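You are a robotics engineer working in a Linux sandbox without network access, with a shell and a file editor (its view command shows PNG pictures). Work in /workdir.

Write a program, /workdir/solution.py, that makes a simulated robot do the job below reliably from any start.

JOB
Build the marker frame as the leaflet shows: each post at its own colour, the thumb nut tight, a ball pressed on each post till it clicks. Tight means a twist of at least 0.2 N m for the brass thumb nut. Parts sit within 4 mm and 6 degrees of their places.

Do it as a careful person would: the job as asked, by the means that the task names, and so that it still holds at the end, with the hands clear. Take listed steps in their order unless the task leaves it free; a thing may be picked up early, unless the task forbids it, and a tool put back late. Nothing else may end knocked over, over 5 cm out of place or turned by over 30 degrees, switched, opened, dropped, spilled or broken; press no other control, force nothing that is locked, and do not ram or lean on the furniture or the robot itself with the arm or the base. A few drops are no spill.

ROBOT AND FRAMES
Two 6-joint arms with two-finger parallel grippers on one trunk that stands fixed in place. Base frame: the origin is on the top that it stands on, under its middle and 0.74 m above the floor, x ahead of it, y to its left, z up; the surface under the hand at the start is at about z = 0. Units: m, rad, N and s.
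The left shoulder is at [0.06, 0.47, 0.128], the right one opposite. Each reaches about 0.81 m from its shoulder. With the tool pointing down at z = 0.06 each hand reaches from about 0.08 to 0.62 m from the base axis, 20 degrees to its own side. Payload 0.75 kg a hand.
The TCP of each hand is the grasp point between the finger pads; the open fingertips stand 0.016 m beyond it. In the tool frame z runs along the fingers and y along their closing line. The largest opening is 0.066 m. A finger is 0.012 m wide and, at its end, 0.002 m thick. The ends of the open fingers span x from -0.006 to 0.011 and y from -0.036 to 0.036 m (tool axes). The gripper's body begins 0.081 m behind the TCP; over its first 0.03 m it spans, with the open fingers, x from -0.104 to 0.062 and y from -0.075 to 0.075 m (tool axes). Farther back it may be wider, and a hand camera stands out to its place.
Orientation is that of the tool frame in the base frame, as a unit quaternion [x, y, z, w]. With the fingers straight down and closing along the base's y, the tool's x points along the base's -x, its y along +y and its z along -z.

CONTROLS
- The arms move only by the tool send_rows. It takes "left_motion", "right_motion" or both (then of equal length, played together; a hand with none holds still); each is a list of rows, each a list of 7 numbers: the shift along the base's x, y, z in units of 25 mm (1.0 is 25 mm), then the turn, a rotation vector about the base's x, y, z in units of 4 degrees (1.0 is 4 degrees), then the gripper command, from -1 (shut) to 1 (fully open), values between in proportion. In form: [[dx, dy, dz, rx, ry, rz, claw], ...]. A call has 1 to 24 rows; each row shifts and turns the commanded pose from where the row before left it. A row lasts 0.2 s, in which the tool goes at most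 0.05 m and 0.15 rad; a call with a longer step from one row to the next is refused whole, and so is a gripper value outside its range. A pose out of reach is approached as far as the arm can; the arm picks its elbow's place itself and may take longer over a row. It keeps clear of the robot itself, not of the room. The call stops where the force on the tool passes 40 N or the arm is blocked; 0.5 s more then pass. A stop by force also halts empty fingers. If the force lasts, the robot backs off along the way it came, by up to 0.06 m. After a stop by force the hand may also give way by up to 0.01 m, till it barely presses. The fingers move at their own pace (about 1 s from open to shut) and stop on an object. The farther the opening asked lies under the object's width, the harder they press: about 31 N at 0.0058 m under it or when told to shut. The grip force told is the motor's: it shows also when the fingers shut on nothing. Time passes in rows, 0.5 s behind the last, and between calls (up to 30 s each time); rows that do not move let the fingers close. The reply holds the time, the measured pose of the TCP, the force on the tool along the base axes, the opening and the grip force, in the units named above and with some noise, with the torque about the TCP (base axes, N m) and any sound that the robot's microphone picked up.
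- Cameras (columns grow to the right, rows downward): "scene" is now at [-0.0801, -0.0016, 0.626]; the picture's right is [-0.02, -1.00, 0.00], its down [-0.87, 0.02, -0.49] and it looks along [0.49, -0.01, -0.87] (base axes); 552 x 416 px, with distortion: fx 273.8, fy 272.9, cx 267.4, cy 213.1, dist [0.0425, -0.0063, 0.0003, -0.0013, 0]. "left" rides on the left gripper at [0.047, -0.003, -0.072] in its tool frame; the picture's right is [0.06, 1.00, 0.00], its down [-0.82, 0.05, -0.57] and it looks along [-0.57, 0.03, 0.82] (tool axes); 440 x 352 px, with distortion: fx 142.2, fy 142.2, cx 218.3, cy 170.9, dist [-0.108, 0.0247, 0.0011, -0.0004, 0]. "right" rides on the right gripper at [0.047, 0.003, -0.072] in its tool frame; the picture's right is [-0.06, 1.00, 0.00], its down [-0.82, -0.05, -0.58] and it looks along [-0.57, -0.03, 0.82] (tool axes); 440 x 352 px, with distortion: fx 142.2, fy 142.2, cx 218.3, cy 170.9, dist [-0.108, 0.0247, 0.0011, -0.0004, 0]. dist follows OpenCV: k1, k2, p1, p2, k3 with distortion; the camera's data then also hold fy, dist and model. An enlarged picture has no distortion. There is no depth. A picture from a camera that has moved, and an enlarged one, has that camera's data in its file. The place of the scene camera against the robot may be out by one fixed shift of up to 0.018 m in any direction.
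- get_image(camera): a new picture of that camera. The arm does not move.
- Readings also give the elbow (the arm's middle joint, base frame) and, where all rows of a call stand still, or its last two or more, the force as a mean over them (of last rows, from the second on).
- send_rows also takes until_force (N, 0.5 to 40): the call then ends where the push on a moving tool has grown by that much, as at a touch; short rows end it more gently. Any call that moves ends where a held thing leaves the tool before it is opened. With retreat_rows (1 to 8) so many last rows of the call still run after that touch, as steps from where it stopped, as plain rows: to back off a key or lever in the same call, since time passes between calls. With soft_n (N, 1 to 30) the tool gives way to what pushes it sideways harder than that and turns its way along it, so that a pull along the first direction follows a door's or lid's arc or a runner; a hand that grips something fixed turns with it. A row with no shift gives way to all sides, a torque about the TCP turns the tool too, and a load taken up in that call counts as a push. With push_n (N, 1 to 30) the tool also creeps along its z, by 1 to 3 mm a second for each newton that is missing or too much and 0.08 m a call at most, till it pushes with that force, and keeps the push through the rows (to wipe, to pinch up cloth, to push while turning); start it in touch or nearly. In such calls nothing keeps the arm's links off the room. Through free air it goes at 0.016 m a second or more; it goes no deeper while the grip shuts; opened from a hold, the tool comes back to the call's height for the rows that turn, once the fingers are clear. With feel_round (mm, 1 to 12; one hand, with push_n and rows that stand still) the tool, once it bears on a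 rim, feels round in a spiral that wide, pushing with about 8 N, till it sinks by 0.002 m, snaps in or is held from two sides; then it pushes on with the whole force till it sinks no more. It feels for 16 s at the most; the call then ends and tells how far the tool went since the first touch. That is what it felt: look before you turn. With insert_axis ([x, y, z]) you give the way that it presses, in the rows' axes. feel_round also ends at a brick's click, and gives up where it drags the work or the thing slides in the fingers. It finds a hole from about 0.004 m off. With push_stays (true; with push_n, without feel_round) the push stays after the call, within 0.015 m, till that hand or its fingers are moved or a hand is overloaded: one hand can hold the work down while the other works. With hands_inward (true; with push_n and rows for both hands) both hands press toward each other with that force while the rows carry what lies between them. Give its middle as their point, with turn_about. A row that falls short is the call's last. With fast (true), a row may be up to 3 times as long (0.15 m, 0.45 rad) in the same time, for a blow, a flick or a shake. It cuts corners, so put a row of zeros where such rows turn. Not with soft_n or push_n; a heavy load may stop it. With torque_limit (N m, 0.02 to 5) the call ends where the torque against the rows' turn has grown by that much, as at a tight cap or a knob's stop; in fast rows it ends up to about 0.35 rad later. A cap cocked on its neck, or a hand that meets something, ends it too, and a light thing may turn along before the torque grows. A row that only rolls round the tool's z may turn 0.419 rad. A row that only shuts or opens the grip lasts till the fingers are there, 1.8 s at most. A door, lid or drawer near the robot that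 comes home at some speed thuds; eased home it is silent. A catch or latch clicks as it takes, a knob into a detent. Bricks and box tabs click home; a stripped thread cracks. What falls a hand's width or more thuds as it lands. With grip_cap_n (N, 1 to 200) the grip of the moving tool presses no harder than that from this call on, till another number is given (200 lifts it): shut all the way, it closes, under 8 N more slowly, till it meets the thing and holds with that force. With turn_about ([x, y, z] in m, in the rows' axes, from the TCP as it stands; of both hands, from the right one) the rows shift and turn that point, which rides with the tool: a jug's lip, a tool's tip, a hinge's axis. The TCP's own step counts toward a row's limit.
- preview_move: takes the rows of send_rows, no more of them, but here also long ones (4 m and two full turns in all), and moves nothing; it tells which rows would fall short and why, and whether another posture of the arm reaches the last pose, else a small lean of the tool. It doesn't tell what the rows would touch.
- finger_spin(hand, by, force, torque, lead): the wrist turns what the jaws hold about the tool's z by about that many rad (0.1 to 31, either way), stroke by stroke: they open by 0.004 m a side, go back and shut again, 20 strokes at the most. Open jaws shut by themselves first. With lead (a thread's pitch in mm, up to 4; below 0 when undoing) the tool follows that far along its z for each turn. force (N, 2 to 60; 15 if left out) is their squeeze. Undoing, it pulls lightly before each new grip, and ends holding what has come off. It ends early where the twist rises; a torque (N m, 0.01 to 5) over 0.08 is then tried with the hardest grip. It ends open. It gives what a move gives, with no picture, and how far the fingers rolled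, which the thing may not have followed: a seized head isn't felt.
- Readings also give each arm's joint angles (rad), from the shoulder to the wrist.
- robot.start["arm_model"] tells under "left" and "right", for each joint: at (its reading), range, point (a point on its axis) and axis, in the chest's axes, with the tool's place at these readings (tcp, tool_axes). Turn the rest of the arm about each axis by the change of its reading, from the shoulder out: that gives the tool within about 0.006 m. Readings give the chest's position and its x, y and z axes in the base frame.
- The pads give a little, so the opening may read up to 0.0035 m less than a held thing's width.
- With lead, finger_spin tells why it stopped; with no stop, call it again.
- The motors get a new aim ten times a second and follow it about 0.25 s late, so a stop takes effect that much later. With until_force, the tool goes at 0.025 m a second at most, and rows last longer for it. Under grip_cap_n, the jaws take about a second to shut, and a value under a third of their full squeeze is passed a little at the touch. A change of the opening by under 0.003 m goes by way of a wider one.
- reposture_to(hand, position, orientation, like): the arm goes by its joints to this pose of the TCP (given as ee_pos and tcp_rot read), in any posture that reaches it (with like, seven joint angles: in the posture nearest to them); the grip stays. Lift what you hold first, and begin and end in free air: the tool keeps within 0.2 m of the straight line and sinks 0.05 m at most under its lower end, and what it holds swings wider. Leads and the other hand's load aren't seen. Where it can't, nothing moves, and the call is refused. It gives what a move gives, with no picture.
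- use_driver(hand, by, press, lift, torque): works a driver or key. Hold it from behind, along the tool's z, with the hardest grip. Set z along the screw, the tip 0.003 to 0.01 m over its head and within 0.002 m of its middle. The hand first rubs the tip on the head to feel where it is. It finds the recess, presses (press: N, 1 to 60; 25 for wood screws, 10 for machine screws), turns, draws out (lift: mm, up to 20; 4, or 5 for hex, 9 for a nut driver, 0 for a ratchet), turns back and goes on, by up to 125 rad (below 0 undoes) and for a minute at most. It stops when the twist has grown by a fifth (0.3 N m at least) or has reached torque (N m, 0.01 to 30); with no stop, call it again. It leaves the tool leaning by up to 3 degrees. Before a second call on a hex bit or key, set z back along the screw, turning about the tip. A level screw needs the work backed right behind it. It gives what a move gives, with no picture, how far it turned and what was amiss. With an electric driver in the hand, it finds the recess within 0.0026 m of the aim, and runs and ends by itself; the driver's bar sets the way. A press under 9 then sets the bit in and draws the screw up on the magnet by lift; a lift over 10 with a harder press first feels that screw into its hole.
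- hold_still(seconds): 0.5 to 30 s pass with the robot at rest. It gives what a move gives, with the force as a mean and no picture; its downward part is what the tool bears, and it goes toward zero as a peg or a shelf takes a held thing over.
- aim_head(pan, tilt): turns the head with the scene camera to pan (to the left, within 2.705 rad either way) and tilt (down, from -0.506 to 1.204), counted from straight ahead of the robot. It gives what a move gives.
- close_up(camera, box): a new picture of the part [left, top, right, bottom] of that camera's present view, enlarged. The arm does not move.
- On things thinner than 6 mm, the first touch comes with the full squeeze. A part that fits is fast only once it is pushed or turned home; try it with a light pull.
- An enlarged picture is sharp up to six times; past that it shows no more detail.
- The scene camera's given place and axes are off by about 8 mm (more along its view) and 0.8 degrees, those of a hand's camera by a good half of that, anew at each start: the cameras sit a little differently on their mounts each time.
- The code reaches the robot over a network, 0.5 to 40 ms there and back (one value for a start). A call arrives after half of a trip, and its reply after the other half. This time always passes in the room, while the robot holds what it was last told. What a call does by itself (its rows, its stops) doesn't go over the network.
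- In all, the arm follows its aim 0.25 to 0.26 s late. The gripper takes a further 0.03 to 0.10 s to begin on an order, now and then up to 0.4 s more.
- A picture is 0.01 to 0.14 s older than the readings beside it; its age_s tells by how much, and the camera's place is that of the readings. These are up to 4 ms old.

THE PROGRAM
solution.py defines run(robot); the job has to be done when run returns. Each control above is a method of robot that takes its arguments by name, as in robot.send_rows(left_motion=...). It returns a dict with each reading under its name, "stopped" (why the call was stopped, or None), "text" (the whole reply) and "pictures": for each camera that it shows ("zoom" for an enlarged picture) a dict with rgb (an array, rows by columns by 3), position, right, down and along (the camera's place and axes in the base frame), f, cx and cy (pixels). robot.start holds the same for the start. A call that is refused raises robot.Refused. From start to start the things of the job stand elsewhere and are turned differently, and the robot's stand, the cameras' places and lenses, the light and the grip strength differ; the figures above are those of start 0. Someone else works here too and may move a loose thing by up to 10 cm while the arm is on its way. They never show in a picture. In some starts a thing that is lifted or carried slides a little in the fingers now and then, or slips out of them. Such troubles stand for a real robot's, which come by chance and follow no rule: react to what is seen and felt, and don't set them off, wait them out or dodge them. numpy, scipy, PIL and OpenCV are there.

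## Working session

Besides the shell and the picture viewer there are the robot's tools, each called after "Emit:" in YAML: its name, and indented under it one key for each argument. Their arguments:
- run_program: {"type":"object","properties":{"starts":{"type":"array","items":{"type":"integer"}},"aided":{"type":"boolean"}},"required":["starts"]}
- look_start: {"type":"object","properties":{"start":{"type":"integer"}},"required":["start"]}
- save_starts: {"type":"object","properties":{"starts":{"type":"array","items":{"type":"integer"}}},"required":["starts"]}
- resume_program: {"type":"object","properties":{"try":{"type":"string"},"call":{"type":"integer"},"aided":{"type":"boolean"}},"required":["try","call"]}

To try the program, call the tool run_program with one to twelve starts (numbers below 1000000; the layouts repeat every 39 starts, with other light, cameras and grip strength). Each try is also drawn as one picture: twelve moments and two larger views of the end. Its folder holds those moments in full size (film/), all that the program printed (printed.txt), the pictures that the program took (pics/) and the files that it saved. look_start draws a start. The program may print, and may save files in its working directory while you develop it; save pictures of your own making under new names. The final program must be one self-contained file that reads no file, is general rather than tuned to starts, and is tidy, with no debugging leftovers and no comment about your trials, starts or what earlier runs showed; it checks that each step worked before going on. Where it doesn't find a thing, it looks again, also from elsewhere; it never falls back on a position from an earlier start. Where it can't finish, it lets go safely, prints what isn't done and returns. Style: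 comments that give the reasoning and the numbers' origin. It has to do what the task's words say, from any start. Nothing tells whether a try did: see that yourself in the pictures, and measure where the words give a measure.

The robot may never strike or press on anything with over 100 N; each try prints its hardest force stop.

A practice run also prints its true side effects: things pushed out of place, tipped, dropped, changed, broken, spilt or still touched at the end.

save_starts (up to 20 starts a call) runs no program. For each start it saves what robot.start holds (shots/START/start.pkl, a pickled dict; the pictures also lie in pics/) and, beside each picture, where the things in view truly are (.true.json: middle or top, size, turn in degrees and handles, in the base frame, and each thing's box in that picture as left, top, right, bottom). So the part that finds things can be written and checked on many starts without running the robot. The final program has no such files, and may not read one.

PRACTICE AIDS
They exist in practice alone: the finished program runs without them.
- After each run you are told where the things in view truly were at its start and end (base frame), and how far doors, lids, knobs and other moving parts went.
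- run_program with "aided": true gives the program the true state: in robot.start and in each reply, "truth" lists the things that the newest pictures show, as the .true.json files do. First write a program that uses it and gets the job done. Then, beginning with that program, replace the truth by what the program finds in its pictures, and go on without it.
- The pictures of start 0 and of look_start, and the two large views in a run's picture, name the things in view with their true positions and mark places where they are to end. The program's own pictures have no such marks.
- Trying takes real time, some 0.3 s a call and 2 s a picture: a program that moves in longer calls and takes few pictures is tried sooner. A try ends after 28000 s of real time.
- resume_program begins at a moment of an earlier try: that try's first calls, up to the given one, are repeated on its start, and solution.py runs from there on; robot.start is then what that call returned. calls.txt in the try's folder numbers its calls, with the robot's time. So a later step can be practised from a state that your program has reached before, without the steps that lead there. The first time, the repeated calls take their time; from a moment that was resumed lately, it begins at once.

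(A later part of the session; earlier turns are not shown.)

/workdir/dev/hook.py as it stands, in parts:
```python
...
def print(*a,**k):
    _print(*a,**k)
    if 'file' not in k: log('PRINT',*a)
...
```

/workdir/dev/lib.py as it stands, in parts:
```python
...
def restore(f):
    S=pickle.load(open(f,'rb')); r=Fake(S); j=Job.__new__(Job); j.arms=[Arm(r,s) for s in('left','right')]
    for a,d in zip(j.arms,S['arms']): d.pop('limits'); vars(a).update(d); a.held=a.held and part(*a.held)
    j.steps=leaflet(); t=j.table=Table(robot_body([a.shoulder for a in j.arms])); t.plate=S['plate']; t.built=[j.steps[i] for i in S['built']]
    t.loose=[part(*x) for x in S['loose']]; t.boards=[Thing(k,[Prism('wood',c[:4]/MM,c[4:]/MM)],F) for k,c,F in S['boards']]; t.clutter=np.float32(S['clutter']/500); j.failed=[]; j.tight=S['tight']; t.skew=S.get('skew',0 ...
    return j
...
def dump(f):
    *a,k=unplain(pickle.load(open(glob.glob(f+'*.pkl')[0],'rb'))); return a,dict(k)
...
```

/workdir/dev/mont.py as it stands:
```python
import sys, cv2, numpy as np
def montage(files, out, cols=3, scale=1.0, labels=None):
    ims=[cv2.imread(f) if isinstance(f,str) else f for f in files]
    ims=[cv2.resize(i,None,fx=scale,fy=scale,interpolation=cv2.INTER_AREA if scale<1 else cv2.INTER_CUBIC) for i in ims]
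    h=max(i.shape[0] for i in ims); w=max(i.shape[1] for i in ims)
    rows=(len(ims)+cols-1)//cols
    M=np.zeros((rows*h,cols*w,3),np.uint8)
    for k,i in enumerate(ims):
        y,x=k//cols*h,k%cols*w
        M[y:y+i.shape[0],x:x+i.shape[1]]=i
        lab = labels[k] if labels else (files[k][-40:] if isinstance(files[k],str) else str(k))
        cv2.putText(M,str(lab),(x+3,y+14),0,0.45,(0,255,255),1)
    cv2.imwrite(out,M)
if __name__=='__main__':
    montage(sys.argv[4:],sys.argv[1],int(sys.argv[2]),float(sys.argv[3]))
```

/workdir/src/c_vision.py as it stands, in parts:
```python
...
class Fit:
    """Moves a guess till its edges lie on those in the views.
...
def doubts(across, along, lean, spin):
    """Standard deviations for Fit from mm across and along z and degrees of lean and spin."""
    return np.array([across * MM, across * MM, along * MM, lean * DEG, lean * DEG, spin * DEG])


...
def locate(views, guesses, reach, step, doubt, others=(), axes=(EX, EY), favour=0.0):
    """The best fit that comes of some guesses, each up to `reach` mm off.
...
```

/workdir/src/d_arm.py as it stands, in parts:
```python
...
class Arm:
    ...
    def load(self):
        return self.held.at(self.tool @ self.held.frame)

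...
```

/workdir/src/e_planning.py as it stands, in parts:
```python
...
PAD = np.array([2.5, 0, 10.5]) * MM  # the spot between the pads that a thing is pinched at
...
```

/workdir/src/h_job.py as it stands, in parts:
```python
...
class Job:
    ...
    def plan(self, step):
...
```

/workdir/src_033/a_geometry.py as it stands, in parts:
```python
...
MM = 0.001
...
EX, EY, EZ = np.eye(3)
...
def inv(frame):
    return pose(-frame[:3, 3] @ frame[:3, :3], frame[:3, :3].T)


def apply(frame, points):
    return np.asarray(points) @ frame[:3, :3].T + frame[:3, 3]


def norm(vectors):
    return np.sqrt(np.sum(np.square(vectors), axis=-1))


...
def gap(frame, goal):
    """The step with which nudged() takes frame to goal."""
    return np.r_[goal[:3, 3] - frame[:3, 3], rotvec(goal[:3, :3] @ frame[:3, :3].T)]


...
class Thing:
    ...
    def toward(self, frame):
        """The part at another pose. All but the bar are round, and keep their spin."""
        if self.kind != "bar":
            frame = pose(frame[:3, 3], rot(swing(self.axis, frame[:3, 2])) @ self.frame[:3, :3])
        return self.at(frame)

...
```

View /workdir/view/a.jpg

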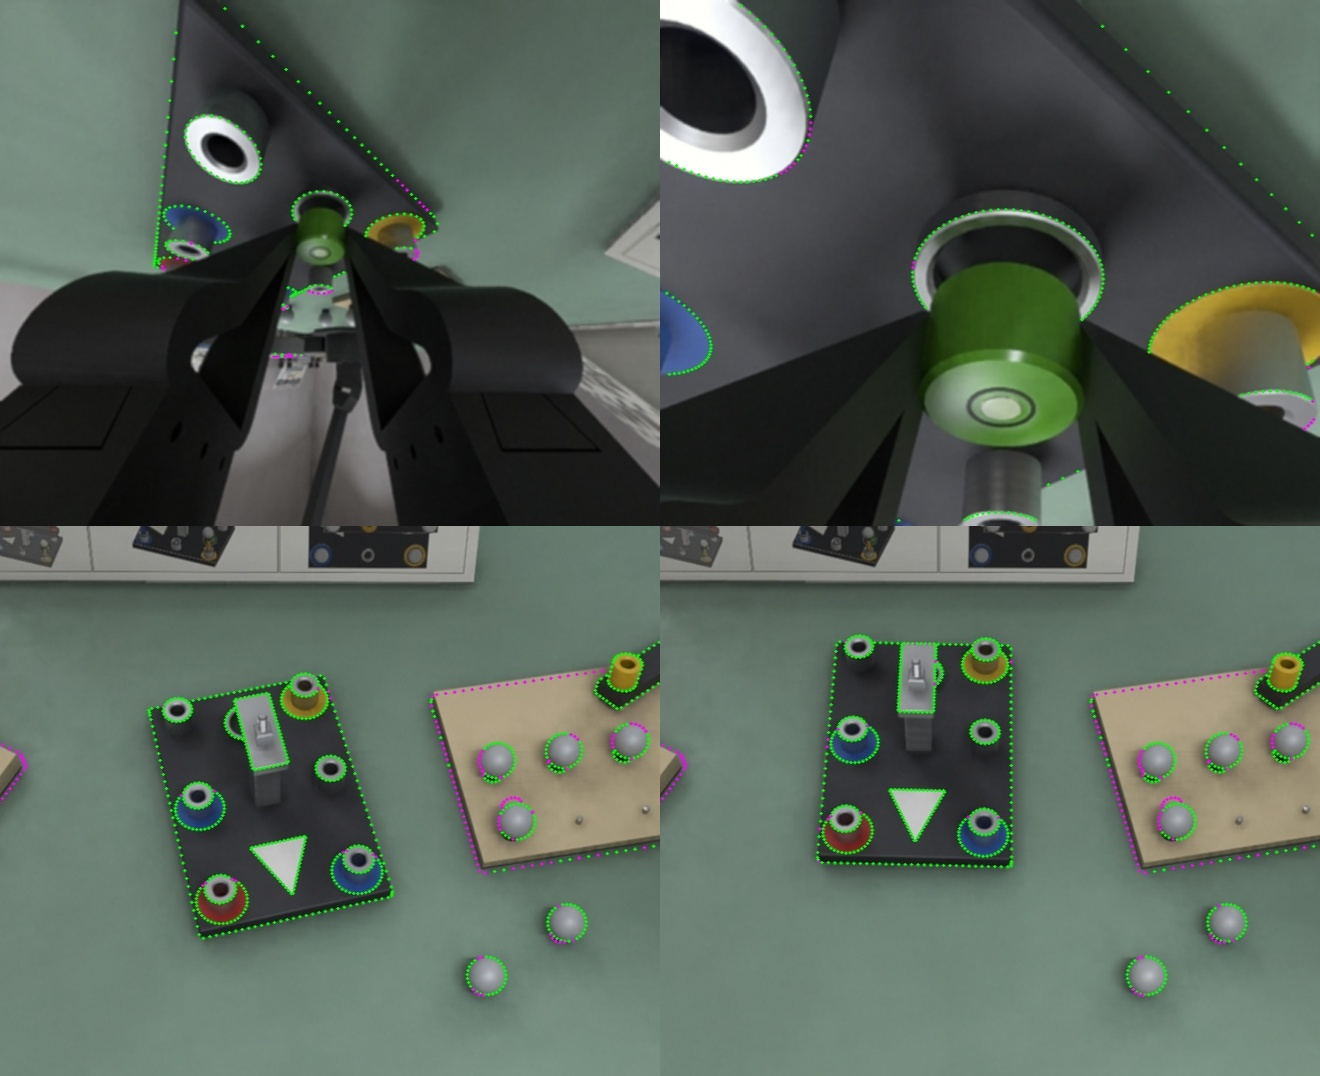

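```bash
cd /workdir/dev && python3 - <<'EOF'
from lib import *
R='/workdir/runs/034_start111'
ss=sorted(glob.glob(R+'/s[0-9]*.pkl'))
j=restore(ss[0]); m=j.plan(j.steps[0]); tips=np.array([(8.3,0,16),(-1.7,0,16)])*MM
print('planned',apply(inv(m.held.frame),tips)[:,2]*1000, apply(inv(m.held.frame),PAD)*1000)
j=restore(ss[1]); print('held',apply(inv(j.arms[0].held.frame),tips)[:,2]*1000)
EOF
cat > h1.py <<'EOF'
from lib import *
import multiprocessing as mp,re
cv2.setNumThreads(1)
def one(a):
    f,caution=a
    (views,guesses,reach,step,doubt,others),k=dump(f[:-4]); load=guesses[0]
    same=Fit(views,load,doubts(.1,.1,.2,.2),others)
    slid=locate(views,[load],12,1,doubts(1,1,.2,.2),others,axes=[EZ])
    sw=locate(views,guesses,12,1,doubts(1,1,3,2),others,axes=[EZ],favour=caution)
    d=lambda fit:gap(load.frame,load.toward(fit.thing.frame).frame)/U
    return f,load.kind,caution,[(x.support,x.count,x.merit,d(x)) for x in(same,slid,sw)]
if __name__=='__main__':
    F=[]
    for f in sorted(glob.glob('/workdir/runs/03[24]_*/o*_check_hold.pkl')):
        k=dict(pickle.load(open(f,'rb'))[-1]); F.append((f,k['favour']))
    with mp.Pool(2) as p: R=p.map(one,F)
    pickle.dump(R,open('/tmp/h1.pkl','wb'))
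    print(collections.Counter((r[1],r[2]) for r in R))
    for f,kind,c,(a,b,s) in R:
        old=s[0]>.45 and s[2]>a[2]+c*a[1]
        new='swung' if s[0]>.45 and s[2]>max(a[2],b[2])+c*s[1] else 'slid' if b[0]>.45 and b[2]>a[2]+c*b[1] else 'same'
        if (old and norm(s[3][3:])>3) or (c>.1 and (old or new!='same')): print(f[14:-15],kind,c,'old',int(old),new,' '.join('%.2f/%d/%.0f'%x[:3] for x in(a,b,s)),np.round(b[3][:3],1),np.round(s[3],1))
EOF
time python3 h1.py
```

```text
planned [ 6.76 10.42] [ 0.  0. 14.]
held [3.88 7.5 ]
Counter({('ball', 0.05): 143, ('ball', 0.12): 135, ('blue', 0.05): 48, ('blue', 0.12): 48, ('red', 0.05): 45, ('red', 0.12): 44, ('yellow', 0.05): 44, ('yellow', 0.12): 44, ('level', 0.05): 40, ('nut', 0.05): 38, ('nut', 0.12): 38, ('level', 0.12): 29, ('bar', 0.05): 24, ('bar', 0.12): 23})
032_start16/o043 yellow 0.12 old 1 slid 0.72/55/40 0.85/68/60 0.87/69/62 [-0.2  0.8  2. ] [-0.1  0.5  0.9  1.9  0.5 -0. ]
032_start17/o101 nut 0.12 old 1 slid 0.75/92/71 0.89/106/97 0.88/107/97 [ 0.9  0.7 -2.3] [ 1.1  0.6 -2.2 -0.4 -0.5  0. ]
032_start17/o149 red 0.12 old 1 slid 0.80/73/60 0.89/82/75 0.89/83/76 [-0.1  0.3  0.9] [-0.   0.3  1.  -0.5 -0.4  0. ]
032_start18/o033 blue 0.05 old 1 swung 0.32/30/-14 0.44/40/5 0.70/57/40 [-0.7  0.7 -3. ] [ 2.5 -2.5 -0.3 -3.9 -3.8  0. ]
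032_start18/o075 ball 0.12 old 1 swung 0.55/46/20 0.83/71/60 0.93/83/79 [-0.3 -0.9  1.2] [-0.3 -0.9  1.2  0.5  6.5 -0. ]
032_start18/o153 yellow 0.05 old 1 swung 0.35/36/-11 0.78/73/58 0.87/84/75 [ 0.2 -0.7 -9.3] [  0.8   1.  -10.3   3.3  -1.6   0. ]
032_start22/o099 nut 0.12 old 1 swung 0.70/83/58 0.70/83/58 0.79/95/77 [-0.1 -0.1  0.3] [-0.2 -0.9 -0.5 -7.5  3.1 -0. ]
032_start22/o104 nut 0.12 old 1 swung 0.71/87/62 0.71/87/62 0.86/103/91 [-0.   0.1 -0.2] [-0.3  0.2 -0.3  0.7  2.8 -0. ]
032_start22/o144 red 0.12 old 1 slid 0.78/71/57 0.84/77/66 0.85/78/68 [-0.3  0.2  0.9] [-0.2  0.2  0.9 -0.1 -0.2 -0. ]
032_start22/o155 yellow 0.05 old 1 swung 0.49/51/13 0.55/59/25 0.72/79/58 [-1.3  0.1 -1.6] [-2.9 -0.1 -2.4 -0.1  3.5  0. ]
032_start23/o025 red 0.12 old 1 swung 0.66/63/41 0.74/69/52 0.81/77/64 [ 0.6 -0.5 -1.4] [ 0.5 -0.3 -0.1 -1.7 -1.6 -0. ]
032_start23/o043 yellow 0.12 old 1 same 0.78/59/47 0.84/63/55 0.85/64/56 [ 0.2 -0.5 -1.1] [ 0.2 -0.5 -0.9 -0.4 -0.2 -0. ]
032_start23/o052 blue 0.12 old 1 swung 0.47/43/9 0.47/43/9 0.53/47/18 [0.  0.2 0.2] [ 0.2  0.1  0.3 -0.2 -0.4 -0. ]
032_start23/o082 ball 0.12 old 1 slid 0.20/13/-23 0.89/75/69 0.89/74/68 [0.1 0.  3.7] [ 0.1 -0.   3.6 -1.  -0.4  0. ]
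032_start23/o098 nut 0.05 old 1 swung 0.47/61/12 0.44/58/7 0.56/71/32 [ 0.2 -0.6  0.8] [-0.5 -0.7  0.9 -0.5  4.2  0.2]
032_start23/o099 nut 0.12 old 1 same 0.58/74/36 0.61/78/43 0.63/82/48 [-0.2  0.3  0.9] [-0.2  0.1  0.8 -0.9  0.2  0. ]
032_start23/o104 nut 0.12 old 1 swung 0.70/86/60 0.72/88/64 0.81/101/85 [ 0.   0.  -0.9] [-0.4 -0.3 -0.6 -1.1  3.   0.1]
032_start23/o158 yellow 0.05 old 1 swung 0.42/41/2 0.43/41/2 0.57/64/30 [ 0.3 -0.1 -0.7] [-4.7 -1.1 -0.3 -1.   5.5  0.1]
032_start23/o159 yellow 0.12 old 1 swung 0.41/35/-1 0.51/43/14 0.63/55/33 [ 0.2  0.2 -0.2] [-0.7  1.5  0.3  1.6  0.7 -0. ]
032_start23/o171 ball 0.12 old 1 slid 0.11/9/-43 0.92/86/81 0.92/86/81 [ 0.  -0.1  3.1] [ 0.  -0.1  3.1  0.2  0.1  0. ]
032_start23/o180 ball 0.12 old 1 slid 0.78/61/49 0.89/71/65 0.92/73/69 [ 0.2 -0.   1. ] [ 0.2  0.   1.  -0.2 -0.7 -0. ]
032_start25/o034 blue 0.12 old 1 same 0.67/58/38 0.70/61/43 0.74/64/48 [ 0.1 -0.1 -0.4] [ 0.  -0.2 -0.5  0.1  0.1  0. ]
032_start25/o043 yellow 0.12 old 1 swung 0.62/46/26 0.62/46/26 0.70/49/34 [ 0.2 -0.3 -0.2] [ 0.5 -0.7 -1.2 -3.  -2.1 -0. ]
032_start25/o052 blue 0.12 old 0 slid 0.70/64/45 0.77/69/54 0.74/67/51 [ 0.2 -0.1 -0.3] [ 0.3 -0.1 -0.2 -0.2 -0.4 -0. ]
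032_start25/o092 bar 0.05 old 1 swung 0.28/31/-26 0.42/50/2 0.83/104/89 [ 0.5  0.1 12.5] [-0.3 -0.3  5.2 -4.8 11.9  0.2]
032_start25/o102 nut 0.12 old 1 swung 0.67/83/55 0.69/85/58 0.82/102/86 [-0.   0.  -0.2] [-0.5 -1.  -1.3 -8.3  6.3 -0.1]
032_start28/o017 level 0.12 old 1 slid 0.12/15/-59 0.96/93/90 0.97/97/95 [ 0.1  0.5 -8.9] [ 0.2  0.5 -9.2 -1.1 -0.3  0. ]
032_start28/o034 red 0.05 old 1 swung 0.14/14/-45 0.30/23/-15 0.51/45/14 [  0.2   0.8 -13.2] [  1.2  -6.4   4.2 -13.2  -2.5   0.1]
032_start28/o077 ball 0.12 old 1 same 0.81/74/62 0.87/79/71 0.88/80/72 [-0.1 -0.4 -0.5] [-0.1 -0.4 -0.6  0.2  0.1 -0. ]
032_start28/o108 nut 0.12 old 1 slid 0.60/72/38 0.81/98/82 0.79/96/78 [-0.2 -0.   2.5] [ 0.2 -0.2  2.5 -0.9 -1.8 -0. ]
032_start28/o167 yellow 0.05 old 1 swung 0.70/73/51 0.76/78/60 0.83/88/75 [ 1.4 -0.9 -0.9] [ 1.8 -1.1 -0.7 -1.8 -3.9  0. ]
032_start29/o043 yellow 0.12 old 1 swung 0.65/48/30 0.70/54/38 0.76/59/46 [-0.3  0.5  1.5] [-0.3  0.5  1.3  1.5  0.8 -0. ]
032_start29/o098 nut 0.05 old 1 swung 0.62/79/45 0.60/76/40 0.67/86/57 [ 0.1 -0.7 -0.3] [ 0.  -1.2 -0.2 -3.7  1.   0. ]
032_start29/o180 ball 0.12 old 1 slid 0.59/42/22 0.81/63/52 0.86/67/59 [-0.8 -1.4  2.1] [-1.  -1.6  2.2  1.3 -1.2  0. ]
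032_start81/o015 level 0.05 old 1 swung 0.54/64/26 0.58/68/34 0.96/111/108 [ 0.4  0.4 -1. ] [ 0.9  2.2 -1.2  6.4 -1.8 -0.1]
032_start81/o039 blue 0.12 old 1 slid 0.57/52/25 0.64/58/35 0.68/62/42 [-0.1  0.1  0.9] [-0.1  0.1  0.6  0.1  0.3 -0. ]
032_start81/o103 nut 0.05 old 1 swung 0.64/74/45 0.71/83/59 0.80/89/74 [-0.4 -0.3  0.6] [ 0.9  1.2 -2.   3.5 -1.9 -0. ]
032_start81/o109 nut 0.12 old 1 same 0.72/89/65 0.74/91/69 0.78/98/78 [0.  0.3 0.1] [-0.3  0.   0.2 -1.4  1.9  0.1]
032_start81/o151 red 0.05 old 1 swung 0.71/65/46 0.81/77/64 0.97/84/82 [-0.5 -1.9  0.4] [-0.7 -2.8  1.1 -3.9  0.8  0.1]
032_start81/o164 yellow 0.12 old 1 swung 0.40/35/-1 0.45/37/5 0.61/52/29 [ 0.8 -1.1 -0.6] [ 1.  -1.   0.  -1.1 -1.2 -0. ]
032_start82/o098 nut 0.05 old 1 swung 0.69/79/54 0.85/94/82 0.93/100/94 [-0.4 -0.4  0.2] [-0.8  0.1  0.3  2.4  2.2 -0.1]
032_start82/o143 red 0.05 old 1 swung 0.59/60/31 0.67/66/43 0.78/79/64 [ 0.7  0.  -0.7] [-3.2  0.9 -1.3  1.1  3.7 -0. ]
032_start82/o144 red 0.12 old 1 slid 0.61/59/32 0.70/67/47 0.72/69/50 [-0.1 -0.2 -0.8] [ 0.2 -0.7 -0.7 -0.6 -0.2  0. ]
032_start82/o155 yellow 0.05 old 1 slid 0.80/82/67 0.83/86/74 0.83/84/72 [0.5 0.1 0.4] [ 0.3 -0.1 -0.3  1.3 -3.   0. ]
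034_start100/o016 level 0.12 old 1 slid 0.75/94/72 0.90/113/104 0.92/116/109 [-0.1 -0.2  1.1] [ 0.  -0.2  1.4  0.8 -0.8 -0. ]
034_start100/o052 blue 0.12 old 1 same 0.84/71/61 0.85/74/65 0.91/77/71 [-0.3  0.3  0.6] [-0.6  0.6  0.5  2.3  2.5  0. ]
034_start100/o069 ball 0.05 old 1 swung 0.19/16/-32 0.77/73/58 0.87/87/78 [-0.4  1.   2.9] [-0.4  0.9  2.9 -3.8  8.3  0. ]
034_start100/o101 nut 0.12 old 1 swung 0.60/78/42 0.63/82/48 0.74/98/74 [ 0.1 -0.1  0.4] [-0.2 -0.1  0.3 -1.2  2.2 -0. ]
034_start100/o106 nut 0.12 old 1 swung 0.59/73/37 0.65/80/49 0.71/89/64 [ 0.   0.3 -0.4] [-0.4  0.4 -0.4  1.2  2.9  0. ]
034_start100/o161 yellow 0.12 old 1 swung 0.74/59/44 0.76/60/47 0.82/67/56 [ 0.4 -0.4 -0.6] [-0.2  0.7  1.5  1.8  0.8  0. ]
034_start101/o099 nut 0.12 old 1 same 0.64/79/48 0.67/82/53 0.69/85/58 [ 0.  -0.   0.4] [-0.3 -0.1  0.7  0.1  2.  -0. ]
034_start101/o147 red 0.12 old 0 slid 0.77/75/60 0.84/80/70 0.84/79/68 [ 0.1 -0.7 -0.4] [ 0.  -0.2 -0.5  0.6  0.  -0. ]
034_start101/o184 ball 0.05 old 1 swung 0.67/74/49 0.87/97/86 0.88/103/93 [0.  0.2 0.8] [ 0.5 -0.   0.8  1.4  3.5  0. ]
034_start102/o025 red 0.12 old 1 swung 0.74/68/51 0.78/72/58 0.86/80/71 [ 0.3 -0.1 -0.1] [ 0.1 -0.   0.6  0.5  0.7  0. ]
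034_start103/o082 ball 0.12 old 1 same 0.76/55/43 0.81/59/49 0.79/61/50 [-0.2 -0.1  0.8] [-0.2 -0.1  0.8 -0.1  1.8 -0. ]
034_start103/o089 bar 0.12 old 1 same 0.82/99/84 0.87/107/96 0.87/107/96 [0.2 0.2 0.9] [ 0.1  0.1  0.9 -0.2 -0.1 -0.1]
034_start104/o184 ball 0.12 old 1 swung 0.31/25/-14 0.70/57/40 0.84/68/59 [-0.5 -0.   1.8] [-0.5 -0.   1.8 -3.4  1.3 -0. ]
034_start105/o025 red 0.12 old 1 swung 0.81/74/62 0.82/73/62 0.90/79/73 [ 0.1 -0.2 -0.1] [-0.2  0.4 -0.3  1.8  1.  -0. ]
034_start105/o061 ball 0.12 old 1 same 0.80/64/53 0.83/67/57 0.82/74/63 [-0.1 -0.1  0.2] [-0.1 -0.1  0.2 -7.1 -3.4  0.1]
034_start105/o067 ball 0.05 old 1 swung 0.19/12/-24 0.66/44/28 0.68/47/32 [1.6 1.  3.5] [  1.5   0.9   3.6  31.1 -24.6   0. ]
034_start105/o076 ball 0.05 old 1 swung 0.52/40/14 0.53/41/15 0.55/42/18 [0.  0.1 0.1] [  0.1   0.1  -0.1  14.9 -13.2   0. ]
034_start105/o086 ball 0.12 old 1 slid 0.56/40/18 0.66/47/30 0.66/47/30 [-0.2  0.7  0. ] [-0.2  0.7  0.   0.   0.   0. ]
034_start106/o025 red 0.12 old 1 slid 0.71/65/47 0.96/88/85 0.98/88/87 [ 0.2 -1.  -2. ] [-0.4 -0.5 -1.9  0.3  0.7  0. ]
034_start106/o042 yellow 0.05 old 1 slid 0.55/53/22 0.75/69/53 0.75/70/54 [ 0.7 -1.4  0.4] [ 0.6 -1.4  0.8 -4.  -1.8 -0. ]
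034_start106/o098 nut 0.05 old 1 swung 0.67/82/54 0.67/82/53 0.75/92/70 [ 0.3 -0.1  3.6] [ 0.4  1.   3.7  4.9 -0.6  0. ]
034_start106/o158 yellow 0.05 old 1 swung 0.77/75/59 0.78/76/61 0.84/85/74 [ 0.2 -0.1 -1.9] [ 1.1 -0.7 -0.4 -1.5 -2.7 -0. ]
034_start106/o159 yellow 0.12 old 1 slid 0.75/56/43 0.90/64/59 0.92/65/61 [ 0.1 -0.2 -1.2] [ 0.1 -0.2 -1.2 -0.   0.1  0. ]
034_start106/o171 ball 0.12 old 1 slid 0.53/52/19 0.93/92/87 0.90/91/84 [0.1 0.1 1.2] [ 0.1  0.   1.2  0.9 -0.6  0. ]
034_start107/o043 yellow 0.12 old 1 slid 0.77/55/44 0.87/68/61 0.89/70/64 [-0.5  1.2  2.9] [-0.4  1.   2.2  1.3  0.5  0. ]
034_start107/o100 nut 0.05 old 1 slid 0.64/81/49 0.69/87/59 0.67/84/55 [-0.2  0.1 -0.1] [-0.1 -0.3 -0.2 -3.4 -0.8  0. ]
034_start107/o106 nut 0.12 old 1 swung 0.82/103/87 0.82/103/87 0.88/112/101 [ 0. -0.  0.] [-0.3 -0.2  0.1 -0.3  2.2  0. ]
034_start107/o160 yellow 0.05 old 1 slid 0.74/72/54 0.79/74/60 0.80/74/61 [ 0.5 -0.6 -0.5] [ 1.2 -1.3 -2.1 -2.4 -2.2 -0. ]
034_start108/o025 red 0.12 old 1 slid 0.76/73/57 0.84/81/70 0.86/83/73 [ 0.3 -0.8  0.6] [ 0.2 -0.5  0.3  0.8  0.3  0. ]
034_start108/o052 blue 0.12 old 1 slid 0.87/77/69 0.94/84/80 0.94/84/80 [ 0.  -0.2 -0.4] [-0.  -0.2 -0.4 -0.   0.2  0. ]
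034_start108/o139 red 0.12 old 1 same 0.88/79/71 0.89/83/76 0.95/89/86 [-0.3  0.5  0.3] [-0.3  0.3  0.4 -1.2 -0.   0. ]
034_start109/o074 ball 0.05 old 1 swung 0.22/23/-35 0.75/78/60 0.87/91/81 [ 1.1 -0.1  0.6] [ 1.1 -0.2  0.6  3.2  0.4  0.1]
034_start110/o075 ball 0.12 old 1 same 0.79/72/59 0.84/77/66 0.86/77/68 [ 0.3 -0.5  0.6] [ 0.2 -0.4  0.7 -0.6 -0.7  0. ]
034_start111/o063 level 0.12 old 1 swung 0.11/15/-69 0.25/33/-37 0.81/108/90 [-1.8 -1.2 -6.4] [ -3.8  -3.1  -1.4 -18.8  21.8   0.2]
034_start111/o103 blue 0.05 old 1 swung 0.79/78/63 0.82/82/69 0.95/94/90 [-1.5 -0.4 -0.5] [-2.  -0.7 -0.7 -1.7  3.2 -0. ]
034_start111/o127 ball 0.12 old 1 slid 0.70/62/43 0.77/70/55 0.77/70/55 [0.4 0.1 0.6] [ 0.4  0.1  0.6  0.4 -0.2 -0. ]
034_start111/o205 yellow 0.05 old 1 swung 0.64/68/41 0.79/85/69 0.88/91/82 [-1.9  0.3 -0.2] [-2.3  0.3 -0.1 -0.   4.6  0. ]
034_start111/o217 ball 0.05 old 1 swung 0.03/3/-61 0.70/74/52 0.87/97/87 [2.7 0.4 4.7] [ 2.7  0.4  4.6  5.8  1.2 -0.1]
real	0m34.471s
user	1m7.844s
sys	0m0.210s
```

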